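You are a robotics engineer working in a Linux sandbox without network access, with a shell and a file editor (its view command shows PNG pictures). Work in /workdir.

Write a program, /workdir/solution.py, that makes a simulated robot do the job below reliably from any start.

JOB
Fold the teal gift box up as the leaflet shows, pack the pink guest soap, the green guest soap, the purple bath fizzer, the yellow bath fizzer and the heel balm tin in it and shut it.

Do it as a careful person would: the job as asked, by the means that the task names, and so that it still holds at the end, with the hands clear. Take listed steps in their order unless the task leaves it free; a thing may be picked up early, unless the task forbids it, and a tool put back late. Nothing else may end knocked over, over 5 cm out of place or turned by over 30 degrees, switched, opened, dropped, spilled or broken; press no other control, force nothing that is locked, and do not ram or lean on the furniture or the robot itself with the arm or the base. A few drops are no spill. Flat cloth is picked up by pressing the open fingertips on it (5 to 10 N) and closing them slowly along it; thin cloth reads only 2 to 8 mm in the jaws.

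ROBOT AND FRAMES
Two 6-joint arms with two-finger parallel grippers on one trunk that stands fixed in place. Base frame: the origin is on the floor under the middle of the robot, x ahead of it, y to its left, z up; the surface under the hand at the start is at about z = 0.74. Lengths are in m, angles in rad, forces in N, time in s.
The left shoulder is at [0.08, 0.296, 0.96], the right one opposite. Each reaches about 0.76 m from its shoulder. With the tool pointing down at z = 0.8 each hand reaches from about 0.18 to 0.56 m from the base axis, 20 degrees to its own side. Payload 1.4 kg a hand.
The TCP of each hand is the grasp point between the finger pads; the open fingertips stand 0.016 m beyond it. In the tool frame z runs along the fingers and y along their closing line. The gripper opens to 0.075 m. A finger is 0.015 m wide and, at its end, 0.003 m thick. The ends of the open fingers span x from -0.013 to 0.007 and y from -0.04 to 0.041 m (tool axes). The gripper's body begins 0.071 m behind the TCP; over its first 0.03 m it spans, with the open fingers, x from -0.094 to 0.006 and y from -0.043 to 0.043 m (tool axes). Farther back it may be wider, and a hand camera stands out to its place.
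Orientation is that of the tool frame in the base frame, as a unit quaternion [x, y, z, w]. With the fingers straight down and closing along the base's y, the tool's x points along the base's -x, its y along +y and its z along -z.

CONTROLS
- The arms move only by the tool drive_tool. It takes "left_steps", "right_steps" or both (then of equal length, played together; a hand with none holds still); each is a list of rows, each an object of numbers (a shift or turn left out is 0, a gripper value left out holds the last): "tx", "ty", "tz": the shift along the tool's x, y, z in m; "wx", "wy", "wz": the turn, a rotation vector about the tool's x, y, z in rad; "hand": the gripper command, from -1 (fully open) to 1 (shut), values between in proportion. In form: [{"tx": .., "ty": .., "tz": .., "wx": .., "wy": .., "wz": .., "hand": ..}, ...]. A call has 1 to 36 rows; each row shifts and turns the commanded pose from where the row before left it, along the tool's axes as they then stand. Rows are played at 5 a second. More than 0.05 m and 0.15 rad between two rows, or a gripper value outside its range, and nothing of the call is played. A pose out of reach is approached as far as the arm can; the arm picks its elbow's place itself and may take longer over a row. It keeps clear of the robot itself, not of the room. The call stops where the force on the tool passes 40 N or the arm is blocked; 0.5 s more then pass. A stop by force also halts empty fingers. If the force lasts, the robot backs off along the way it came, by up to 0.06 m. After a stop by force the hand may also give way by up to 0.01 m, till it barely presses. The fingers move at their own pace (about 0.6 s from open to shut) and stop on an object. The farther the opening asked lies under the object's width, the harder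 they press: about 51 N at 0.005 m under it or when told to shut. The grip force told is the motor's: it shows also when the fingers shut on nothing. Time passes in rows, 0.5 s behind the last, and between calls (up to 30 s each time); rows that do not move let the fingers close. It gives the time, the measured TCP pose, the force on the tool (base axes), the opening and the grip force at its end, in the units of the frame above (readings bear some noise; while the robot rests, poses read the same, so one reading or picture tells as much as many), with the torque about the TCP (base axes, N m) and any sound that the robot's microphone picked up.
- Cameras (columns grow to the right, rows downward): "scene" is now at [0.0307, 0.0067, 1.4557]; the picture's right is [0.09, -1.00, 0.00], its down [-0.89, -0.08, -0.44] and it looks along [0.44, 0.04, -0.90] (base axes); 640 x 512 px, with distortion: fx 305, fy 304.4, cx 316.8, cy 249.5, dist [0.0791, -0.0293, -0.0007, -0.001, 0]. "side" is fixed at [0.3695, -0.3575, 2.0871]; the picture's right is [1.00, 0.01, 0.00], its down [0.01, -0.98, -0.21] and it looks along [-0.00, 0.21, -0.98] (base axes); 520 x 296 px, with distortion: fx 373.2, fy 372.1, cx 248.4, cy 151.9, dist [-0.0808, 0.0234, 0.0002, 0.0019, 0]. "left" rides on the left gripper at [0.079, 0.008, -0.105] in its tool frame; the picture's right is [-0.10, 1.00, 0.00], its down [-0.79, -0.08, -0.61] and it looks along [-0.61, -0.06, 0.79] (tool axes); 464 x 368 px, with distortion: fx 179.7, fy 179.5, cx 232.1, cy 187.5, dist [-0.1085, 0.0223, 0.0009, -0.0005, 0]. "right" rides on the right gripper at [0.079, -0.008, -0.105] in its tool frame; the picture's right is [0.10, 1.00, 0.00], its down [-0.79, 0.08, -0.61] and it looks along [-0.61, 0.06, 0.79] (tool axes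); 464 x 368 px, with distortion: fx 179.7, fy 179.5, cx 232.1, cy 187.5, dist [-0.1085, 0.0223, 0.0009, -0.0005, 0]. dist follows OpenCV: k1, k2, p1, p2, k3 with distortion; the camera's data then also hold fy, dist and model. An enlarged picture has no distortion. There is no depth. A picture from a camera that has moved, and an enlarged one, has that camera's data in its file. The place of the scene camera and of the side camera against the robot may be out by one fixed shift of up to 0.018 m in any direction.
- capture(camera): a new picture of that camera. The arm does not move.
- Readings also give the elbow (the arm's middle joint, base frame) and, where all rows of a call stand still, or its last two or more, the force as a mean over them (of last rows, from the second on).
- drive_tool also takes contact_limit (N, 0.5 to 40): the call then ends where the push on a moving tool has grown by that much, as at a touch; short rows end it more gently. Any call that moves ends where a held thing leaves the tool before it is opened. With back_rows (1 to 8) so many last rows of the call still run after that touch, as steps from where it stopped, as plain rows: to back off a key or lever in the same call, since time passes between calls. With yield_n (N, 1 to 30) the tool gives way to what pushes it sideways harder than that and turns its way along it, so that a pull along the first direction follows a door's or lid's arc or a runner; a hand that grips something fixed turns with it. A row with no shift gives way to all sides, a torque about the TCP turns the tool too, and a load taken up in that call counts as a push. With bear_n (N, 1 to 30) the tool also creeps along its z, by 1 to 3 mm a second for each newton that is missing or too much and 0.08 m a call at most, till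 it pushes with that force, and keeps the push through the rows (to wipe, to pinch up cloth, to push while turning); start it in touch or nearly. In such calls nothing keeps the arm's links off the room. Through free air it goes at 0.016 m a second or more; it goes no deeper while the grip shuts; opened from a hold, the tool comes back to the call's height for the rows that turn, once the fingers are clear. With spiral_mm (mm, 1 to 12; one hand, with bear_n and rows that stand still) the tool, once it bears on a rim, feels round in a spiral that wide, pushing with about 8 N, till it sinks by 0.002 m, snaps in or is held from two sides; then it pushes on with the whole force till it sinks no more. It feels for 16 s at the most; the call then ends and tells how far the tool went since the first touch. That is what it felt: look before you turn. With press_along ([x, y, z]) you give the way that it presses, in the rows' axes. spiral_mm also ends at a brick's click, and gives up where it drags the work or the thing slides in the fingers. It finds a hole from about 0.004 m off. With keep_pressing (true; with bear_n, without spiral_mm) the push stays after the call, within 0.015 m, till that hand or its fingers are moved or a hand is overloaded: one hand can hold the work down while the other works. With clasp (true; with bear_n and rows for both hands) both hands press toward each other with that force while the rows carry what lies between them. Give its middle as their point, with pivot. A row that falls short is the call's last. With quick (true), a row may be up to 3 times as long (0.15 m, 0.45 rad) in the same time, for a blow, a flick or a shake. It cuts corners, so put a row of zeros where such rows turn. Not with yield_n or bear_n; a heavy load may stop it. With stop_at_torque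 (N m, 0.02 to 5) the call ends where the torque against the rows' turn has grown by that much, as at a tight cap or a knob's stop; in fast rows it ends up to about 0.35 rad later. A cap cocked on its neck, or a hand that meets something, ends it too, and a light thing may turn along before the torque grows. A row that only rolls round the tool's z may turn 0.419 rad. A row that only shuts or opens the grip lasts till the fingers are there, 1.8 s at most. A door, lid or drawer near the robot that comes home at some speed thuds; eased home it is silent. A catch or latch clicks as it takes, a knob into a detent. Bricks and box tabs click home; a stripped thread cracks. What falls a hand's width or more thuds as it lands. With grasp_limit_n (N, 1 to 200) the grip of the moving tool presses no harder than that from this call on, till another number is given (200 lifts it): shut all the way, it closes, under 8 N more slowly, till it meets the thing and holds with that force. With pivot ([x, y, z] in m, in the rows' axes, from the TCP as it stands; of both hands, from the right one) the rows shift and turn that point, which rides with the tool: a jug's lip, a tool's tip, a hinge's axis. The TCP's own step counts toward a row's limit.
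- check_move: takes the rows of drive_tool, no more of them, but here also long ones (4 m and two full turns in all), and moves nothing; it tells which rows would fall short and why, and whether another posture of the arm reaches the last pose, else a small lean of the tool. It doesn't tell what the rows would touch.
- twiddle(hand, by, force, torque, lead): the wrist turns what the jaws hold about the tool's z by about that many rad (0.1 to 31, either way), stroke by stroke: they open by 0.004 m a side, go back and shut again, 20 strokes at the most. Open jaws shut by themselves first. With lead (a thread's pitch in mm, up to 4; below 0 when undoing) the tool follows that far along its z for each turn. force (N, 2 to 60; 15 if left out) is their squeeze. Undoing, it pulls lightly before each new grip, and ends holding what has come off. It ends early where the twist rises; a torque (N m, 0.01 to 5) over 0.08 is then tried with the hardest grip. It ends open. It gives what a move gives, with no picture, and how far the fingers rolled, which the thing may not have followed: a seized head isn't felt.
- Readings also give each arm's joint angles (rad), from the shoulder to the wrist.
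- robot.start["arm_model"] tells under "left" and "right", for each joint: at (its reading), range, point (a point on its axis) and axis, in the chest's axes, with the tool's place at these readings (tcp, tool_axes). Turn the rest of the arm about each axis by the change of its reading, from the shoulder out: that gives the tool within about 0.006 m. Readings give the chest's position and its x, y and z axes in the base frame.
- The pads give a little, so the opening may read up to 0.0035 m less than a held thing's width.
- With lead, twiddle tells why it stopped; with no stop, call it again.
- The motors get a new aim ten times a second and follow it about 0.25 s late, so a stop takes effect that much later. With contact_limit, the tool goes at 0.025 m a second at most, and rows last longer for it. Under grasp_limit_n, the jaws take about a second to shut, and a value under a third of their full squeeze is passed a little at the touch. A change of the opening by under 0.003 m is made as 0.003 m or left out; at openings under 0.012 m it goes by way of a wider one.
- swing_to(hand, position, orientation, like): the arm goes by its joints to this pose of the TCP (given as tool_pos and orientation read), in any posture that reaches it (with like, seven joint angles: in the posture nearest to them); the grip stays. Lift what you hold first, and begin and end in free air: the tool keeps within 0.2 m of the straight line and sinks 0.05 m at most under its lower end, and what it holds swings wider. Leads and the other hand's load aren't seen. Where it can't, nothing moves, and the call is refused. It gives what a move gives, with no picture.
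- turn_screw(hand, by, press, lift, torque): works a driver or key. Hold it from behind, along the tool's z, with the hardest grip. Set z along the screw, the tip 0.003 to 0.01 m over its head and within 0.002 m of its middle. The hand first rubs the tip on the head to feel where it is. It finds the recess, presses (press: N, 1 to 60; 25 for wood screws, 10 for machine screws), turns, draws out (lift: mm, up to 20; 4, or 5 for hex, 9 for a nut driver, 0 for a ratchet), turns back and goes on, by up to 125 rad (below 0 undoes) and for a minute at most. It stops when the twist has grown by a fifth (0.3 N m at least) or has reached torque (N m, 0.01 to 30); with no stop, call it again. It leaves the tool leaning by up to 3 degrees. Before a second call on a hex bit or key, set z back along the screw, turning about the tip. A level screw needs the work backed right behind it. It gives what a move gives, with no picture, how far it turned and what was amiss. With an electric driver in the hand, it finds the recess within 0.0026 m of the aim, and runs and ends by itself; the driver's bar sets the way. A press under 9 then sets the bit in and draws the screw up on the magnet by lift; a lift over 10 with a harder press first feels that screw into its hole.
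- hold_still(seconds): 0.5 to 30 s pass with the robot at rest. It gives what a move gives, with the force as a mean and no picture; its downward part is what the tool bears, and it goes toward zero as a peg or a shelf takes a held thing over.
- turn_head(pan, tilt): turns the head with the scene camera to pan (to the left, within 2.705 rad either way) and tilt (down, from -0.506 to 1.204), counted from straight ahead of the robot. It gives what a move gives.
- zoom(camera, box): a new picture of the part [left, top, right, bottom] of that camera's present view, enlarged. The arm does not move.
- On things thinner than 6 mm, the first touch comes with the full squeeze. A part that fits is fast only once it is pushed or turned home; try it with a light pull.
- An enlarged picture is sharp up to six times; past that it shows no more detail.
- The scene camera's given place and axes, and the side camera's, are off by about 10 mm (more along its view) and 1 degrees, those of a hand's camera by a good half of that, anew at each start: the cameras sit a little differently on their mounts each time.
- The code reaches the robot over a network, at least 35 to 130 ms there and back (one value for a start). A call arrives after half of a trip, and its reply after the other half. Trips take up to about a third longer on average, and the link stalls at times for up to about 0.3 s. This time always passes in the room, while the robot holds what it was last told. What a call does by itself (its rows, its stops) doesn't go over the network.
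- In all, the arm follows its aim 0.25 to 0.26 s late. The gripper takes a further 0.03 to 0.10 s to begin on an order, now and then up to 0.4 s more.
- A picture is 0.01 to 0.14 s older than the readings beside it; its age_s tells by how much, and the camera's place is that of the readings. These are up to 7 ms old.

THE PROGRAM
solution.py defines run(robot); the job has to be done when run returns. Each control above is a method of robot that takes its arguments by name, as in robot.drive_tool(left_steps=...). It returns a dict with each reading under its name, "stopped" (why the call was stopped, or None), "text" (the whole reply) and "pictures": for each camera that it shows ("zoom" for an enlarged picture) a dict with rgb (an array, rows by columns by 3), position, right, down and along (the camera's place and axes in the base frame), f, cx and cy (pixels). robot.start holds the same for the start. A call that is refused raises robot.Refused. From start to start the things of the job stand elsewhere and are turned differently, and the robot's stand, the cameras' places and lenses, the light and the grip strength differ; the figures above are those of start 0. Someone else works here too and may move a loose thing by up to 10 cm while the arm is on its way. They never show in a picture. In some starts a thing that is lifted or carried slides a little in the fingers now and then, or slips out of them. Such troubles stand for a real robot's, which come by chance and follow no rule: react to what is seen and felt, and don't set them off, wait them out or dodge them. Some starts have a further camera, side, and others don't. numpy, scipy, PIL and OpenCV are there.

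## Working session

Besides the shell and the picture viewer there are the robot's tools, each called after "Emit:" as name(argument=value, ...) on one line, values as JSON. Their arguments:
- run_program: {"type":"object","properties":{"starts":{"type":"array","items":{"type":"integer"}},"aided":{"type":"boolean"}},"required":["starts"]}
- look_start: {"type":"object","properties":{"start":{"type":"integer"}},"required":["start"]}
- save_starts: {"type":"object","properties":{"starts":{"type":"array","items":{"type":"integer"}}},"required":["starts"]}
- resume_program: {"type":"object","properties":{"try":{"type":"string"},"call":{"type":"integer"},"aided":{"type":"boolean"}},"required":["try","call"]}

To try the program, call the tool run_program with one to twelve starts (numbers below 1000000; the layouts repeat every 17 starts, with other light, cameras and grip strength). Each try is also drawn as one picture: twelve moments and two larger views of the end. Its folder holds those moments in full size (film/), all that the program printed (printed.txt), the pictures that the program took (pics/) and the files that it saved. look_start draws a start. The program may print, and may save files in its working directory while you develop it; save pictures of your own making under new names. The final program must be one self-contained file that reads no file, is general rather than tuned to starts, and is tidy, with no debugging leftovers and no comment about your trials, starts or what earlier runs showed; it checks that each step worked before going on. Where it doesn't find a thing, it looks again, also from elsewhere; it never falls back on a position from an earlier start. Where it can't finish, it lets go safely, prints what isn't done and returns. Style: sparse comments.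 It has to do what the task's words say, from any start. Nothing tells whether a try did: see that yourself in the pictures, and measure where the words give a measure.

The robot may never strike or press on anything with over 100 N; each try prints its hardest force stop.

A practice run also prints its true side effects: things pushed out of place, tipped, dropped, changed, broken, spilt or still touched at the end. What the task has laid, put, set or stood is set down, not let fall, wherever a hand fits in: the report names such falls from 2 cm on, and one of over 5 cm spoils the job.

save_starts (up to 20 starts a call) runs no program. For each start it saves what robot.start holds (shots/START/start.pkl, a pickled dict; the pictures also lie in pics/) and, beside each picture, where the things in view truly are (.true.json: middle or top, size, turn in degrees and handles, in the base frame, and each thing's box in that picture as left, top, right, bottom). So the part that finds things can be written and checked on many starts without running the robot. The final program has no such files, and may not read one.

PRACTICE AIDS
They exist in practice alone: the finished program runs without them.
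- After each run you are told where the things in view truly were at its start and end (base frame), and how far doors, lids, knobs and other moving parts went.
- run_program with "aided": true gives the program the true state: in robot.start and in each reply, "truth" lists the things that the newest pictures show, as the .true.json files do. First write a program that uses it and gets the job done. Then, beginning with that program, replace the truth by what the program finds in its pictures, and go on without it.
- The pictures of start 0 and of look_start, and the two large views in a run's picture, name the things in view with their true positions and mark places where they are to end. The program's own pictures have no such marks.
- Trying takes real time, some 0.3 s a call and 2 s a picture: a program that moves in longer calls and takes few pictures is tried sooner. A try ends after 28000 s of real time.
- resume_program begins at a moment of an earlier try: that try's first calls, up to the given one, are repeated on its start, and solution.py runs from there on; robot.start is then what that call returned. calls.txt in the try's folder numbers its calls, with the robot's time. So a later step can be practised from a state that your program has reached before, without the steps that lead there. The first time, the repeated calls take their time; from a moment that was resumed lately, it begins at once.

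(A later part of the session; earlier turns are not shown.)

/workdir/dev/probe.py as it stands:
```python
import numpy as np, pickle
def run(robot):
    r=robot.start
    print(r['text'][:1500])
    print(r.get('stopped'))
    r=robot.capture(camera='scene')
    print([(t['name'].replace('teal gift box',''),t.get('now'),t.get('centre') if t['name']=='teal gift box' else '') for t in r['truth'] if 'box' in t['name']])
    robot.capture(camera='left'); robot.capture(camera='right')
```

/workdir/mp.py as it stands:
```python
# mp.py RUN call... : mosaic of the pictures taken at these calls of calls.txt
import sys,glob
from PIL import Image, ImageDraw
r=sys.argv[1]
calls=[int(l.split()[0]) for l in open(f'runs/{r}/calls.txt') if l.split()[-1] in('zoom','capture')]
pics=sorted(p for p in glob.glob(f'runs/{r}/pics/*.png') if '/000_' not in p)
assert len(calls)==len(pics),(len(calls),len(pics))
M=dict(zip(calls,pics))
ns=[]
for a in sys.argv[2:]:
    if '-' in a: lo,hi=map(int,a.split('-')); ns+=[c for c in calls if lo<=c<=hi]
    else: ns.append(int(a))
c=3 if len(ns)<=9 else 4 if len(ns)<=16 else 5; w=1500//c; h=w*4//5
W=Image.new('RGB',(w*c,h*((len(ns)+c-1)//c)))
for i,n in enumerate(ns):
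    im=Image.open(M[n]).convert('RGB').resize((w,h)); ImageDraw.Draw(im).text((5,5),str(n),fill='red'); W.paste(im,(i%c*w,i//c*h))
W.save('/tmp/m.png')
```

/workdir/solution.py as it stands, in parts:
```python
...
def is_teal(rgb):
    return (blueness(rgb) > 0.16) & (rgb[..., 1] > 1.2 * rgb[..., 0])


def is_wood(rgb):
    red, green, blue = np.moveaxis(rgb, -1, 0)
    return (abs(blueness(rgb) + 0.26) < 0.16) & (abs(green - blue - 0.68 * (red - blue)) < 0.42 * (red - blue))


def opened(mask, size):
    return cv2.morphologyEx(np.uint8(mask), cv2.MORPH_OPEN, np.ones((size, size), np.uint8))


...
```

View /workdir/runs/106_start1013/film.png

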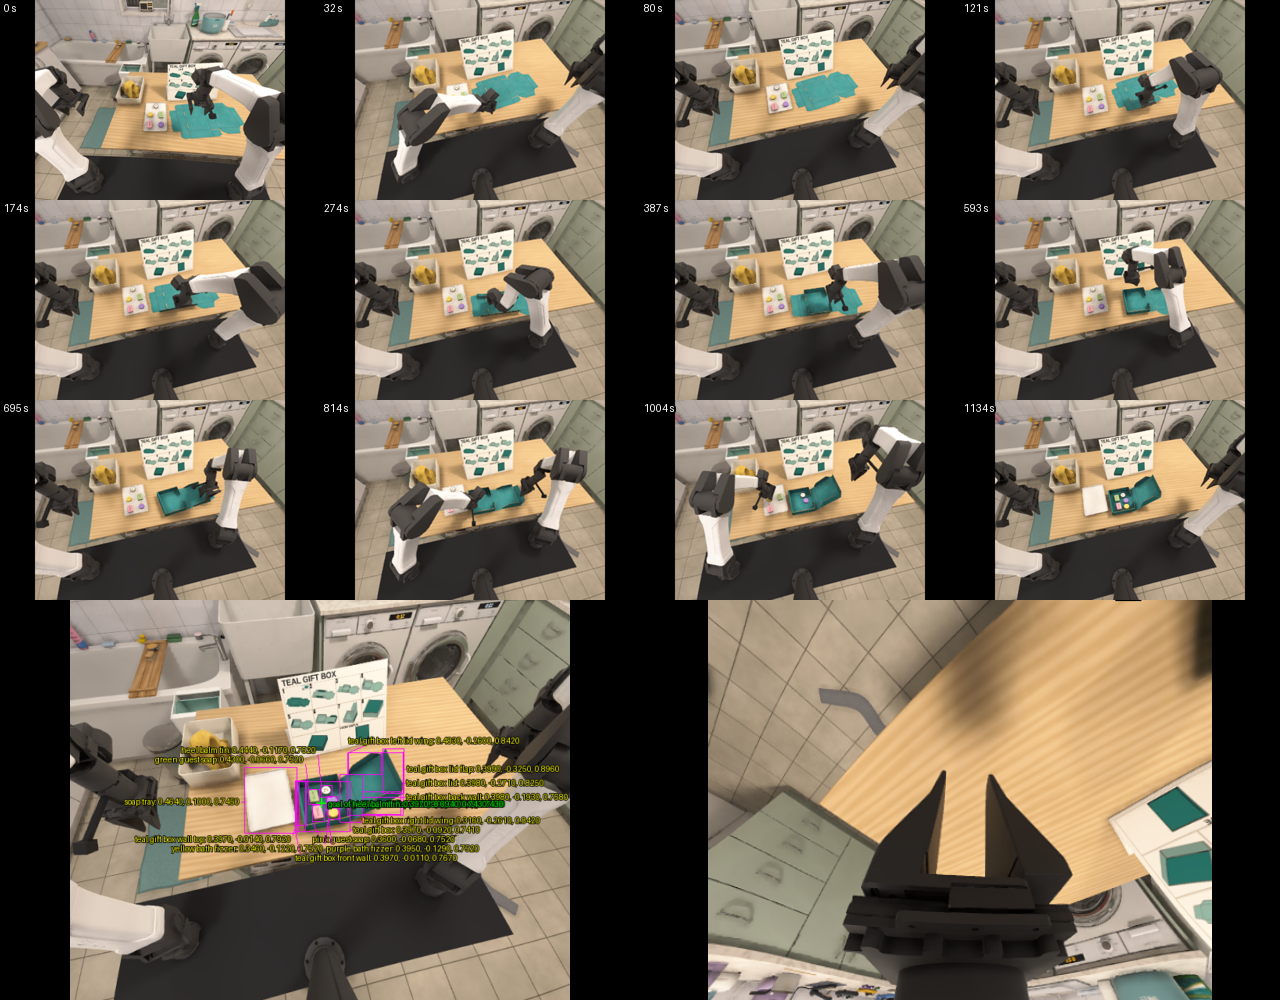

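```bash
cd /workdir && python mp.py 106_start1013 585-630; awk '{printf "%s:%s:%s ", $1,$2,substr($4,1,2)} NR%12==0{print ""}' runs/106_start1013/calls.txt | sed 's/:dr//g' | tail -53; grep -n swing runs/106_start10*/calls.txt
```

```text
1:2.2 2:6.0 3:7.2:tu 4:7.3:ca 5:7.5:zo 6:11.7 7:12.7:ho 8:12.8:ca 9:12.9:zo 10:15.3 11:16.3:ho 12:16.4:ca 
13:16.5:zo 14:20.1 15:21.2:ho 16:21.2:ca 17:21.3:zo 18:23.1 19:24.2:ho 20:24.3:ca 21:27.0 22:28.1:ho 23:28.1:ca 24:32.3 
25:33.4:ho 26:33.4:ca 27:39.3 28:39.4:zo 29:42.9 30:44.0:ho 31:44.0:ca 32:44.1:zo 33:46.5 34:47.6:ho 35:47.6:ca 36:47.8:zo 
37:52.4 38:53.4:ho 39:53.5:ca 40:53.6:zo 41:57.0 42:58.1:ho 43:58.1:ca 44:61.1 45:62.2:ho 46:62.3:ca 47:64.5 48:65.6:ho 
49:65.6:ca 50:67.8 51:68.9:ho 52:69.0:ca 53:73.4 54:74.5:ho 55:74.5:ca 56:78.9 57:78.9:zo 58:79.2:zo 59:79.5:zo 60:79.8:ca 
61:79.9:zo 62:83.2 63:84.8 64:88.6 65:93.2 66:95.8 67:95.8:zo 68:100.7 69:100.8:zo 70:102.0 71:103.5 72:105.1 
73:108.1 74:109.9 75:114.3 76:117.9 77:117.9:zo 78:119.5 79:119.5:zo 80:120.7 81:122.3 82:123.9 83:125.8 84:128.0 
85:133.1 86:136.1 87:136.2:zo 88:137.8 89:137.9:zo 90:138.9 91:140.5 92:142.1 93:143.5 94:147.3 95:150.1 96:152.1 
97:156.6:ho 98:160.8 99:160.9:zo 100:162.8 101:162.9:zo 102:163.8 103:165.4 104:169.2 105:173.6 106:173.7:zo 107:175.1 108:175.2:zo 
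109:176.2 110:177.7 111:178.9 112:181.5 113:183.9 114:185.7 115:190.2:ho 116:194.4 117:194.5:zo 118:196.2 119:196.2:zo 120:197.2 
121:198.8 122:202.6 123:206.2 124:206.2:zo 125:209.0 126:209.1:zo 127:210.2 128:211.8 129:214.8 130:216.6 131:221.0 132:224.8 
133:224.8:zo 134:226.4 135:226.4:zo 136:227.6 137:229.2 138:231.2 139:233.4 140:238.4 141:241.8 142:241.8:zo 143:243.4 144:243.4:zo 
145:244.6 146:246.2 147:248.2 148:251.6 149:256.6 150:260.0 151:260.0:zo 152:261.6 153:261.6:zo 154:262.6 155:264.2 156:265.8 
157:267.0 158:270.1 159:272.5 160:274.3 161:278.9:ho 162:283.1 163:283.1:zo 164:286.7 165:286.8:zo 166:287.9 167:289.5 168:291.1 
169:294.1 170:295.9 171:300.3 172:304.1 173:304.1:zo 174:307.5 175:307.6:zo 176:309.2 177:310.7 178:313.5 179:318.1 180:322.7:ho 
181:326.2 182:326.2:zo 183:330.0 184:330.1:zo 185:332.9 186:337.5 187:342.0:ho 188:345.4 189:345.5:zo 190:348.8 191:348.9:zo 192:350.5 
193:352.1 194:354.8 195:359.4 196:364.0:ho 197:367.4 198:367.4:zo 199:371.1 200:371.2:zo 201:374.0 202:378.6 203:383.1:ho 204:386.5 
205:386.6:zo 206:388.9 207:389.0:zo 208:390.6 209:391.8 210:394.4 211:398.1 212:398.2:zo 213:399.8 214:401.4 215:404.5 216:408.3 
217:412.5 218:415.7 219:419.2:ho 220:421.4 221:425.0:ho 222:427.6 223:427.6:zo 224:430.5 225:430.6:zo 226:432.2 227:433.7 228:435.3 
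229:436.5 230:438.3 231:439.4 232:440.5 233:441.5 234:442.9 235:444.3 236:445.4 237:446.6 238:447.8 239:448.6 240:451.2 
241:453.8 242:453.9:zo 243:459.4 244:460.5 245:460.6:zo 246:461.4:sw 247:463.0 248:464.2 249:466.8 250:471.2 251:471.2:zo 252:472.1:sw 
253:473.6 254:475.2 255:476.8 256:477.9 257:479.1 258:480.4 259:481.4 260:482.4 261:483.6 262:484.9 263:486.1 264:488.1 
265:490.9 266:491.9 267:497.7 268:499.3 269:500.2 270:501.8 271:502.8 272:503.6 273:504.7 274:506.1 275:507.3 276:508.7 
277:510.3 278:514.3 279:516.0 280:517.2 281:521.6 282:521.7:zo 283:522.9:zo 284:525.2 285:525.2:zo 286:526.4 287:528.0 288:531.0 
289:533.0 290:537.4 291:541.3 292:541.3:zo 293:542.9 294:543.0:zo 295:544.2 296:545.9 297:547.4 298:549.4 299:551.6 300:556.6 
301:560.0 302:560.1:zo 303:563.1 304:563.1:zo 305:566.4 306:566.4:zo 307:567.4 308:569.2 309:570.4 310:574.1 311:576.5 312:578.3 
313:582.9:ho 314:587.1 315:587.1:zo 316:593.3 317:593.3:zo 318:594.3 319:595.9 320:599.9 321:603.5 322:603.5:zo 323:609.2 324:609.2:zo 
325:610.4 326:612.0 327:615.0 328:616.8 329:621.2 330:625.0 331:625.0:zo 332:626.8 333:626.8:zo 334:628.0 335:629.6 336:631.6 
337:633.7 338:638.7 339:642.1 340:642.2:zo 341:643.9 342:643.9:zo 343:645.1 344:646.8 345:648.8 346:651.0 347:656.0 348:659.4 
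349:659.5:zo 350:661.2 351:661.3:zo 352:662.3 353:663.8 354:665.0 355:668.6 356:671.0 357:672.8 358:677.3:ho 359:681.5 360:681.6:zo 
361:683.6 362:683.7:zo 363:684.9 364:686.5 365:688.1 366:688.9 367:690.4 368:693.0 369:694.6 370:695.8 371:697.0 372:697.9 
373:699.1 374:700.1 375:704.7:ho 376:707.2 377:708.5 378:708.6:zo 379:712.3 380:712.4:zo 381:713.6 382:715.1 383:718.1 384:719.9 
385:724.3 386:728.1 387:728.3:zo 388:730.2 389:730.3:zo 390:731.5 391:733.1 392:734.7 393:736.6 394:739.1 395:744.2 396:747.5 
397:747.6:zo 398:750.5 399:750.6:zo 400:753.4 401:753.5:zo 402:754.5 403:756.2 404:757.7 405:758.9 406:763.3 407:765.7 408:770.2:ho 
409:773.2 410:773.3:zo 411:777.1 412:777.2:zo 413:778.2 414:779.8 415:781.3 416:785.3 417:789.4 418:789.5:zo 419:794.9 420:798.7 
421:798.7:zo 422:800.3 423:804.3 424:806.7 425:806.8:zo 426:807.8 427:809.3 428:813.5 429:818.5 430:822.1:ho 431:827.3 432:827.4:zo 
433:831.0 434:831.1:zo 435:832.7 436:834.2 437:836.2 438:842.6 439:847.2:ho 440:853.2 441:853.3:zo 442:857.6 443:860.6 444:864.4 
445:864.5:zo 446:864.8:zo 447:864.9:zo 448:865.0:zo 449:865.0:zo 450:865.1:zo 451:865.2:zo 452:865.3:zo 453:865.4:zo 454:869.4 455:870.5:ho 456:870.5:ca 
457:874.5 458:877.7 459:878.8:ho 460:878.9:ca 461:882.1 462:884.2 463:885.3:ho 464:885.4:ca 465:887.6 466:887.7:zo 467:892.4 468:894.2 
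469:895.8 470:896.8:ho 471:896.9:ca 472:898.8 473:900.4 474:904.8 475:908.8 476:910.0 477:911.5 478:913.1 479:914.9 480:916.9 
481:921.5 482:921.5:zo 483:921.9:zo 484:922.0:zo 485:922.1:zo 486:922.2:zo 487:922.3:zo 488:922.4:zo 489:922.5:zo 490:922.5:zo 491:926.6 492:927.6:ho 
493:927.7:ca 494:931.7 495:934.9 496:936.0:ho 497:936.0:ca 498:939.2 499:939.4:zo 500:943.1 501:944.7 502:945.7:ho 503:945.8:ca 504:947.0 
505:948.6 506:953.2 507:956.6 508:957.7 509:959.5 510:961.1 511:962.9 512:964.9 513:969.5 514:969.5:zo 515:969.9:zo 516:970.0:zo 
517:970.1:zo 518:970.2:zo 519:970.3:zo 520:970.4:zo 521:970.5:zo 522:970.6:zo 523:974.6 524:975.7:ho 525:975.7:ca 526:979.7 527:982.9 528:984.0:ho 
529:984.1:ca 530:987.3 531:987.4:zo 532:990.8 533:992.4 534:994.0 535:995.1:ho 536:995.1:ca 537:996.4 538:997.9 539:999.5 540:1003.9 
541:1008.3 542:1009.5 543:1011.1 544:1012.6 545:1014.4 546:1016.2 547:1020.6 548:1020.7:zo 549:1021.0:zo 550:1021.1:zo 551:1021.2:zo 552:1021.3:zo 
553:1021.4:zo 554:1021.5:zo 555:1021.6:zo 556:1021.7:zo 557:1025.7 558:1026.8:ho 559:1026.9:ca 560:1030.9 561:1031.0:zo 562:1035.3 563:1036.9 564:1038.4 
565:1039.5:ho 566:1039.6:ca 567:1041.1 568:1042.6 569:1044.2 570:1048.5 571:1051.3 572:1052.5 573:1054.1 574:1055.7 575:1057.5 576:1059.4 
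577:1063.7 578:1063.7:zo 579:1064.1:zo 580:1064.2:zo 581:1064.3:zo 582:1064.4:zo 583:1064.5:zo 584:1064.6:zo 585:1064.7:zo 586:1064.8:zo 587:1068.8 588:1069.9:ho 
589:1069.9:ca 590:1074.0 591:1074.1:zo 592:1077.6 593:1079.1 594:1080.7 595:1081.8:ho 596:1081.8:ca 597:1083.4 598:1084.9 599:1086.5 600:1090.9 
601:1094.5 602:1095.7 603:1097.2 604:1098.8 605:1100.6 606:1102.5 607:1106.5 608:1106.6:zo 609:1107.0:zo 610:1107.1:zo 611:1107.2:zo 612:1107.3:zo 
613:1107.4:zo 614:1107.5:zo 615:1107.6:zo 616:1107.7:zo 617:1111.7 618:1112.8:ho 619:1112.8:ca 620:1116.9 621:1120.1 622:1121.1:ho 623:1121.2:ca 624:1124.4 
625:1126.6 626:1127.7:ho 627:1127.7:ca 628:1129.9 629:1132.1 630:1134.3 runs/106_start1003/calls.txt:119:119 183.2 s swing_to
runs/106_start1003/calls.txt:210:210 380.5 s swing_to
runs/106_start1006/calls.txt:436:436 867.6 s swing_to
runs/106_start1006/calls.txt:525:525 1037.2 s swing_to
runs/106_start1009/calls.txt:181:181 313.5 s swing_to
runs/106_start1009/calls.txt:249:249 467.2 s swing_to
runs/106_start1009/calls.txt:447:447 845.4 s swing_to
runs/106_start1009/calls.txt:455:455 863.9 s swing_to
runs/106_start1010/calls.txt:143:143 245.6 s swing_to
runs/106_start1010/calls.txt:213:213 406.2 s swing_to
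runs/106_start1010/calls.txt:242:242 467.1 s swing_to
runs/106_start1010/calls.txt:407:407 793.8 s swing_to
runs/106_start1013/calls.txt:246:246 461.4 s swing_to
runs/106_start1013/calls.txt:252:252 472.1 s swing_to
runs/106_start1015/calls.txt:145:145 245.3 s swing_to
runs/106_start1015/calls.txt:214:214 402.3 s swing_to
```

View /tmp/m.png

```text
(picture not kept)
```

```bash
cd /workdir && python mp.py 106_start1013 212 223 225 242 245 251 282 && cat > t20.py <<'E'
import sys,glob,json,numpy as np,cv2
from PIL import Image
import solution as S
def load(r):
    calls=[int(l.split()[0]) for l in open(f'runs/{r}/calls.txt') if l.split()[-1] in('zoom','capture')]
    pics=sorted(p for p in glob.glob(f'runs/{r}/pics/*.png') if '/000_' not in p)
    return dict(zip(calls,pics))
if __name__=='__main__':
  for d in sorted(glob.glob('runs/10[0456]_start*')):
    r=d[5:]; M=load(r)
    rgb=np.float32(Image.open(M[4]).convert('RGB'))
    teal=np.median(rgb[S.is_teal(rgb)],axis=0); bal=np.array((0.47,1,1))*teal[1]/teal
    wood=np.median(rgb[S.is_wood(rgb*bal)&(rgb[...,0]>120)],axis=0)
    print(r,teal,bal.round(2),wood,(wood*bal/(wood*bal)[1]).round(2))
E
python t20.py; ls runs/106_start1013/pics | tail -5
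```

```text
100_start204 [ 65. 144. 151.] [1.04 1.   0.95] [188. 162. 128.] [1.21 1.   0.75]
100_start205 [ 74. 152. 153.] [0.97 1.   0.99] [210. 172. 127.] [1.18 1.   0.73]
100_start206 [ 73. 159. 160.] [1.02 1.   0.99] [211. 180. 133.] [1.2  1.   0.73]
100_start207 [ 69. 149. 143.] [1.01 1.   1.04] [208. 175. 127.] [1.21 1.   0.76]
100_start208 [ 64. 138. 136.] [1.01 1.   1.01] [182. 155. 113.] [1.19 1.   0.74]
100_start209 [ 64. 141. 152.] [1.04 1.   0.93] [183. 166. 132.] [1.14 1.   0.74]
100_start210 [ 81. 174. 179.] [1.01 1.   0.97] [243. 207. 158.] [1.19 1.   0.74]
100_start211 [ 67. 146. 145.] [1.02 1.   1.01] [202. 169. 125.] [1.22 1.   0.74]
100_start212 [ 72. 161. 163.] [1.05 1.   0.99] [213. 187. 140.] [1.2  1.   0.74]
100_start213 [ 70. 144. 142.] [0.97 1.   1.01] [214. 175. 127.] [1.18 1.   0.74]
100_start214 [ 66. 141. 146.] [1.   1.   0.97] [192. 162. 123.] [1.19 1.   0.73]
100_start216 [ 68. 142. 137.] [0.98 1.   1.04] [201. 165. 116.] [1.2  1.   0.73]
104_start310 [ 70. 143. 138.] [0.96 1.   1.04] [199. 159. 114.] [1.2  1.   0.74]
104_start311 [ 61. 138. 140.] [1.06 1.   0.99] [178. 154. 119.] [1.23 1.   0.76]
104_start314 [ 83. 178. 178.] [1.01 1.   1.  ] [235. 206. 153.] [1.15 1.   0.74]
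104_start315 [ 79. 159. 147.] [0.95 1.   1.08] [216. 181. 125.] [1.13 1.   0.75]
104_start317 [ 60. 136. 143.] [1.07 1.   0.95] [179. 157. 120.] [1.21 1.   0.73]
104_start318 [ 67. 148. 150.] [1.04 1.   0.99] [192. 166. 125.] [1.2  1.   0.74]
104_start319 [ 85. 170. 168.] [0.94 1.   1.01] [234. 193. 141.] [1.14 1.   0.74]
104_start320 [ 73. 164. 172.] [1.06 1.   0.95] [207. 183. 142.] [1.19 1.   0.74]
104_start321 [ 81. 162. 159.] [0.94 1.   1.02] [229. 183. 131.] [1.18 1.   0.73]
104_start322 [ 73. 156. 149.] [1.   1.   1.05] [213. 178. 125.] [1.2  1.   0.74]
104_start323 [ 64. 141. 139.] [1.04 1.   1.01] [161. 142. 114.] [1.17 1.   0.81]
104_start324 [ 80. 171. 176.] [1.   1.   0.97] [232. 199. 151.] [1.17 1.   0.74]
105_start311 [ 62. 138. 140.] [1.05 1.   0.99] [185. 160. 119.] [1.21 1.   0.73]
105_start325 [ 82. 170. 162.] [0.97 1.   1.05] [238. 194. 135.] [1.2  1.   0.73]
105_start326 [ 61. 134. 134.] [1.03 1.   1.  ] [166. 146. 119.] [1.17 1.   0.82]
105_start329 [ 87. 179. 181.] [0.97 1.   0.99] [246. 208. 156.] [1.14 1.   0.74]
105_start330 [ 68. 151. 147.] [1.04 1.   1.03] [199. 171. 122.] [1.21 1.   0.73]
105_start332 [ 55. 121. 114.] [1.03 1.   1.06] [173. 145. 102.] [1.23 1.   0.75]
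105_start333 [ 65. 141. 139.] [1.02 1.   1.01] [189. 161. 117.] [1.2  1.   0.74]
105_start335 [ 77. 160. 158.] [0.98 1.   1.01] [215. 178. 130.] [1.18 1.   0.74]
105_start336 [ 82. 169. 159.] [0.97 1.   1.06] [236. 199. 138.] [1.15 1.   0.74]
105_start339 [ 86. 177. 187.] [0.97 1.   0.95] [234. 207. 165.] [1.09 1.   0.75]
105_start341 [ 71. 149. 154.] [0.99 1.   0.97] [205. 170. 130.] [1.19 1.   0.74]
105_start349 [ 73. 160. 171.] [1.03 1.   0.94] [223. 198. 157.] [1.16 1.   0.74]
106_start1003 [ 77. 160. 159.] [0.98 1.   1.01] [222. 182. 133.] [1.19 1.   0.74]
106_start1004 [ 83. 171. 166.] [0.97 1.   1.03] [222. 187. 135.] [1.15 1.   0.74]
106_start1005 [ 73. 161. 168.] [1.04 1.   0.96] [207. 183. 142.] [1.17 1.   0.74]
106_start1006 [ 77. 156. 152.] [0.95 1.   1.03] [228. 182. 133.] [1.19 1.   0.75]
106_start1007 [ 80. 159. 144.] [0.93 1.   1.1 ] [219. 177. 118.] [1.16 1.   0.74]
106_start1008 [ 76. 162. 162.] [1. 1. 1.] [222. 188. 138.] [1.18 1.   0.73]
106_start1009 [ 62. 139. 140.] [1.05 1.   0.99] [193. 166. 124.] [1.23 1.   0.74]
106_start1010 [ 97. 206. 211.] [1.   1.   0.98] [254. 238. 180.] [1.07 1.   0.74]
106_start1011 [ 81. 173. 168.] [1.   1.   1.03] [232. 200. 143.] [1.16 1.   0.74]
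106_start1012 [ 71. 154. 157.] [1.02 1.   0.98] [216. 188. 142.] [1.17 1.   0.74]
106_start1013 [ 87. 165. 153.] [0.89 1.   1.08] [240. 185. 125.] [1.16 1.   0.73]
106_start1015 [ 68. 149. 155.] [1.03 1.   0.96] [199. 170. 131.] [1.21 1.   0.74]
676_left.png
681_left.json
681_left.png
685_left.json
685_left.png
```

View /tmp/m.png

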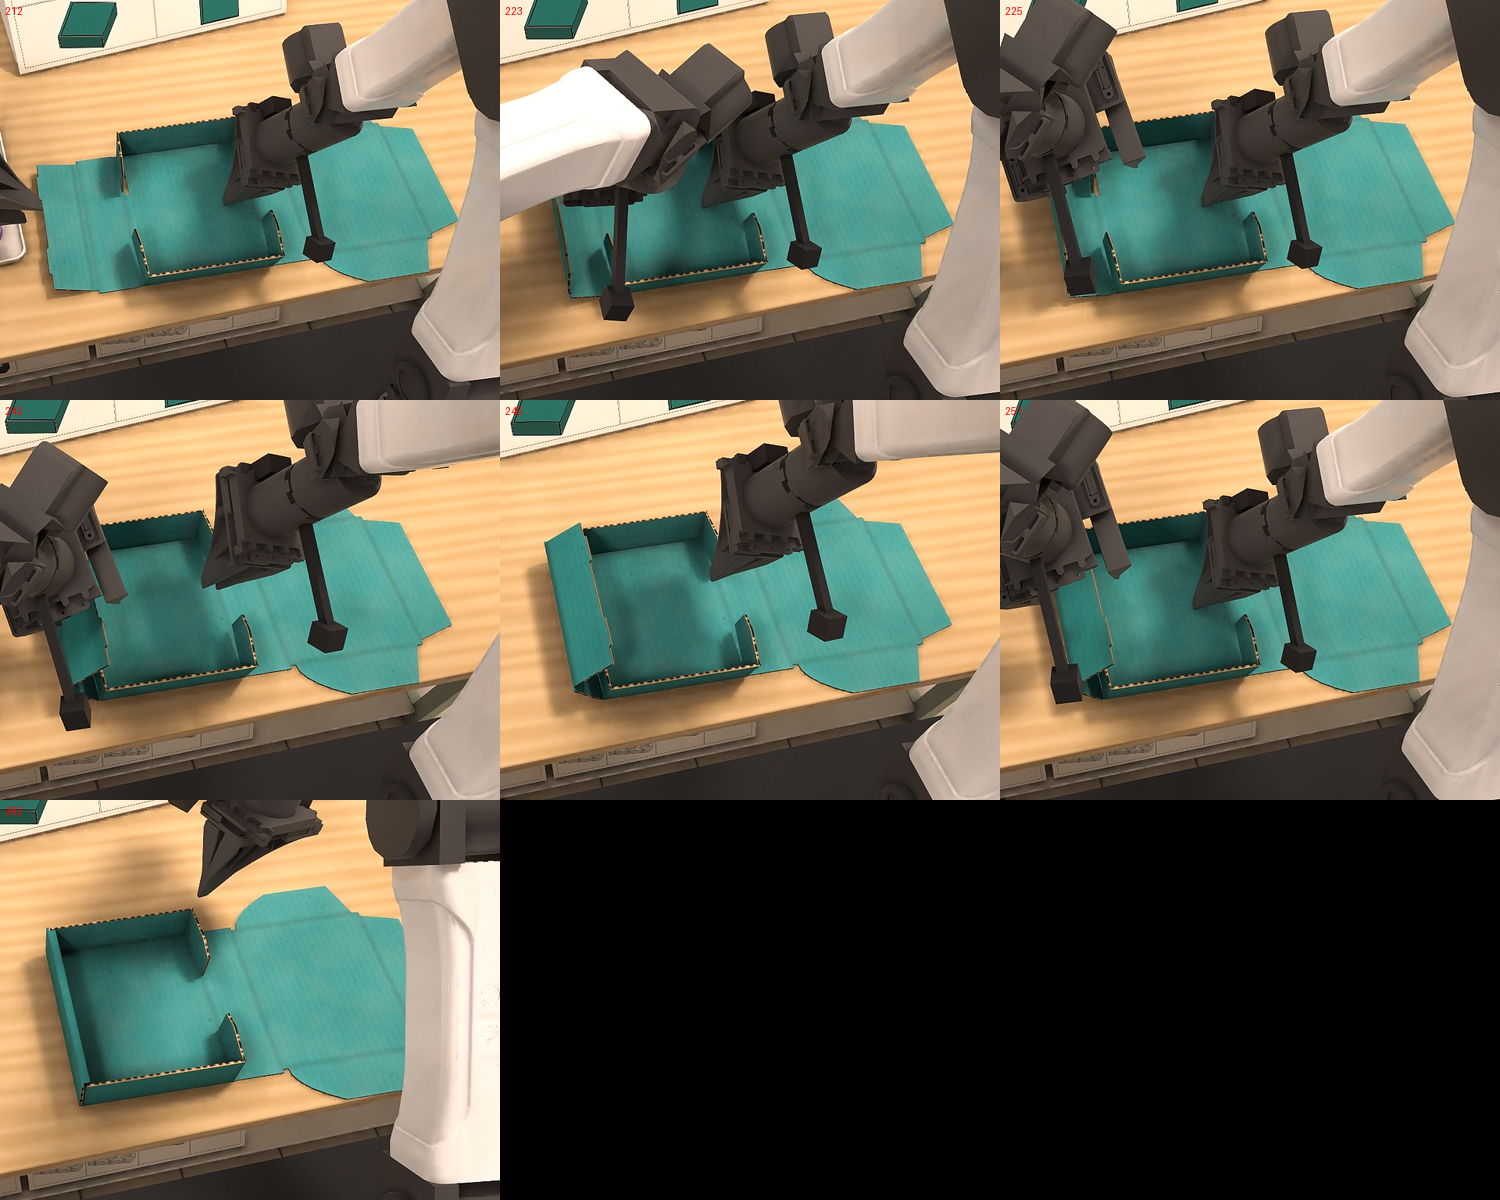

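```bash
cd /workdir && cat > t21.py <<'E'
import json,numpy as np,cv2
from PIL import Image
import solution as S
from t20 import load
M=load('106_start1013')
for n in (445,482,608,611):
    rgb=np.float32(Image.open(M[n]).convert('RGB'))
    m=(rgb[...,0]>200)&(rgb[...,1]>190)&(rgb[...,2]<0.55*rgb[...,1])
    m=S.opened(m,3)>0
    px=rgb[m]; b=px*(0.89,1,1.08)
    h=cv2.cvtColor(np.float32(b[None])/255,cv2.COLOR_RGB2HSV)[0]
    print(n,m.sum(),np.percentile(px,[10,50,90],axis=0).tolist(),np.percentile(h,[10,50,90],axis=0).round(2).tolist())
E
python t21.py; cp solution.py sol_106.py; cp dev/probe.py solution.py; cat ro.py
```

```text
445 1366 [[253.0, 212.0, 93.0], [255.0, 220.0, 101.0], [255.0, 226.0, 109.0]] [[53.38, 0.48, 0.88], [56.46, 0.52, 0.89], [59.48, 0.56, 0.89]]
482 1339 [[253.0, 212.0, 93.0], [255.0, 220.0, 101.0], [255.0, 226.0, 109.0]] [[53.33, 0.48, 0.88], [56.46, 0.52, 0.89], [59.47, 0.56, 0.89]]
608 1319 [[254.0, 227.0, 108.0], [255.0, 238.0, 123.0], [255.0, 243.0, 131.0]] [[60.03, 0.42, 0.89], [66.24, 0.44, 0.93], [69.77, 0.49, 0.95]]
611 1672 [[254.0, 225.0, 107.0], [255.0, 238.0, 123.0], [255.0, 243.0, 131.0]] [[59.44, 0.42, 0.89], [66.37, 0.44, 0.93], [69.69, 0.49, 0.95]]
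# ro.py RUNPREFIX... : the roll-over, step by step: outer finger y,z | Fy,Fz | front,top,inner | ears
import sys,glob,pickle,re,numpy as np
for p in sys.argv[1:]:
  if p.startswith('-'): continue
  for d in sorted(glob.glob(f'runs/{p}*')):
    try: L=pickle.load(open(d+'/log.pkl','rb')); T=open(d+'/trace.txt').read().split('\n')
    except Exception: continue
    ns=[int(l.split()[0][1:]) for l in T if l.startswith('#') and l.split()[1:2]==['roll_over']][4:14]
    A={}; out=[]
    for e in L:
        for t in e['r'].get('truth') or []: A[t['name'].replace('teal gift box ','')]=t.get('now')
        if e['n'] in ns:
            x,y,yaw=e['box']; c,s=np.cos(np.radians(yaw)),np.sin(np.radians(yaw)); R=np.array([[c,-s,0],[s,c,0],[0,0,1]])
            P,Q=e['pose']['left']; w=e['r']['left_grip_width']
            f=[R.T@((P+Q@[0.001,k*w/2,0.016])*1000-[x,y,740]) for k in(1,-1)]; F=R.T@e['r']['left_contact_force']
            out.append(f"o{f[0][1]:.0f},{f[0][2]:.0f} F{F[1]:.0f},{F[2]:.0f} {A['front wall']:.0f}/{A['wall top']:.0f}/{A['inner wall']:.0f} e{max(A['left front ear'],A['right front ear']):.0f}"+(f" i{f[1][1]:.0f},{f[1][2]:.0f}" if '-i' in sys.argv else ''))
    print(d[5:].replace('_start',':'),'|'.join(out))
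```

Emit:
resume_program(try="106_start1013", call=238, aided=true)

```text
start 1013: the program ran to its end; ended at 448 s after 3 calls; force stops 0; side effects: gift box is still touched; gift box inner is still touched; picture: runs/107_start1013/film.png
truly, at the start (base frame, m): teal gift box middle [0.466, -0.238, 0.741], turned -172.0 degrees; pink guest soap middle [0.394, 0.106, 0.753], turned -85.0 degrees; teal gift box inside top [0.466, -0.24, 0.743], turned -172.0 degrees; green guest soap middle [0.479, 0.027, 0.753], turned -85.0 degrees; purple bath fizzer middle [0.397, 0.024, 0.753], turned -88.0 degrees; yellow bath fizzer middle [0.475, 0.109, 0.753], turned -88.0 degrees; heel balm tin middle [0.557, 0.072, 0.753], turned -88.0 degrees; teal gift box right front ear middle [0.335, -0.148, 0.741], turned to -0.0 degrees (shut 90.0, open 0.0); teal gift box right side middle [0.35, -0.254, 0.741], turned to 0.0 degrees (shut 90.0, open 0.0); teal gift box front wall middle [0.451, -0.132, 0.741], turned to -0.0 degrees (shut 90.0, open 0.0); teal gift box wall top middle [0.447, -0.103, 0.741], turned to -0.0 degrees (shut 90.0, open 0.0); teal gift box inner wall middle [0.443, -0.075, 0.741], turned to -0.0 degrees (shut 90.0, open 0.0); teal gift box right back ear middle [0.365, -0.36, 0.741], turned to 0.0 degrees (shut 90.0, open 0.0); teal gift box back wall middle [0.481, -0.344, 0.741], turned to -0.0 degrees (shut 90.0, open 0.0); teal gift box left front ear middle [0.567, -0.115, 0.741], turned to -0.0 degrees (shut 90.0, open 0.0); teal gift box left side middle [0.582, -0.221, 0.741], turned to 0.0 degrees (shut 90.0, open 0.0)
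truly, at the end (base frame, m): teal gift box middle [0.369, -0.204, 0.741], turned 178.0 degrees; pink guest soap middle [0.382, 0.137, 0.753], turned -85.0 degrees; teal gift box inside top [0.369, -0.205, 0.743], turned 178.0 degrees; green guest soap middle [0.468, 0.059, 0.753], turned -85.0 degrees; purple bath fizzer middle [0.386, 0.055, 0.753], turned -88.0 degrees; yellow bath fizzer middle [0.464, 0.141, 0.753], turned -88.0 degrees; heel balm tin middle [0.546, 0.104, 0.753], turned -88.0 degrees; teal gift box wall top middle [0.372, -0.125, 0.794], turned to 61.5 degrees (shut 90.0, open 0.0); teal gift box front wall middle [0.372, -0.122, 0.767], turned to 89.3 degrees (shut 90.0, open 0.0); teal gift box inner wall middle [0.371, -0.151, 0.786], turned to 52.7 degrees (shut 90.0, open 0.0); teal gift box right front ear middle [0.309, -0.127, 0.768], turned to 97.1 degrees (shut 90.0, open 0.0); teal gift box back wall middle [0.365, -0.311, 0.742], turned to 0.0 degrees (shut 90.0, open 0.0); teal gift box right back ear middle [0.302, -0.281, 0.768], turned to 86.5 degrees (shut 90.0, open 0.0); teal gift box left back ear middle [0.43, -0.286, 0.768], turned to 86.3 degrees (shut 90.0, open 0.0); teal gift box left front ear middle [0.436, -0.132, 0.768], turned to 97.2 degrees (shut 90.0, open 0.0); teal gift box right side middle [0.276, -0.2, 0.767], turned to 87.4 degrees (shut 90.0, open 0.0)
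truly, parts that move: teal gift box right front ear turns from 90 (shut) to 0 (open) degrees: -0 at the start, -5.6 to 149.3 on the way, 97.1 at the end; teal gift box right side turns from 90 (shut) to 0 (open) degrees: 0 at the start, 0 to 138.5 on the way, 87.4 at the end; teal gift box front wall turns from 90 (shut) to 0 (open) degrees: -0 at the start, -0.1 to 91.7 on the way, 89.3 at the end; teal gift box wall top turns from 90 (shut) to 0 (open) degrees: -0 at the start, -0.4 to 101.9 on the way, 61.5 at the end; teal gift box inner wall turns from 90 (shut) to 0 (open) degrees: -0 at the start, -0.1 to 54.7 on the way, 52.7 at the end; teal gift box right back ear turns from 90 (shut) to 0 (open) degrees: 0 at the start, -5.7 to 149.5 on the way, 86.5 at the end; teal gift box back wall turns from 90 (shut) to 0 (open) degrees: -0 at the start, -0.5 to 0.4 on the way, 0 at the end; teal gift box left front ear turns from 90 (shut) to 0 (open) degrees: -0 at the start, -16.5 to 149.1 on the way, 97.2 at the end
t: 447.8
left_tool_pos: [0.3591, -0.1179, 0.7822]
left_orientation: [-0.029, 0.961, -0.219, 0.168]
left_contact_force: [0.3, 1.8, 18.4]
left_torque: [-0.6, -0.06, 0.0]
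left_grip_width: 0.0468
left_grasp_force: 3.9
left_joint angles: [0.88, 0.771, 0.0, 1.674, 0.136, 1.567, 0.939]
left_elbow: [0.1901, 0.1431, 1.1488]
right_tool_pos: [0.3622, -0.2548, 0.7561]
right_orientation: [0.074, 0.967, 0.216, 0.115]
right_contact_force: [-2.0, -0.3, 27.0]
right_torque: [0.09, -0.07, 0.01]
right_grip_width: 0.0
right_grasp_force: 43.8
right_joint angles: [-0.099, 0.496, 0.0, 2.293, 0.113, 1.133, 0.106]
right_elbow: [0.2051, -0.3139, 1.1922]
left joints allow a turn about the tool's z of: [3.142, -1.047]
chest position: [-0.0004, 0.0003, 0.9599]
chest axes: [[1.0, 0.0, 0.0006], [0.0, 1.0, -0.0003], [-0.0006, 0.0003, 1.0]]
head pan, tilt: [-0.201, 1.051]
None
[('', None, [0.369, -0.204, 0.741]), (' inside', None, ''), (' wall top', 53.5, ''), (' inner wall', 53.9, ''), (' front wall', 90.9, ''), (' right front ear', 101.0, ''), (' back wall', 0.0, ''), (' right back ear', 86.5, ''), (' left back ear', 86.3, ''), (' left front ear', 101.0, ''), (' right side', 86.2, '')]
```

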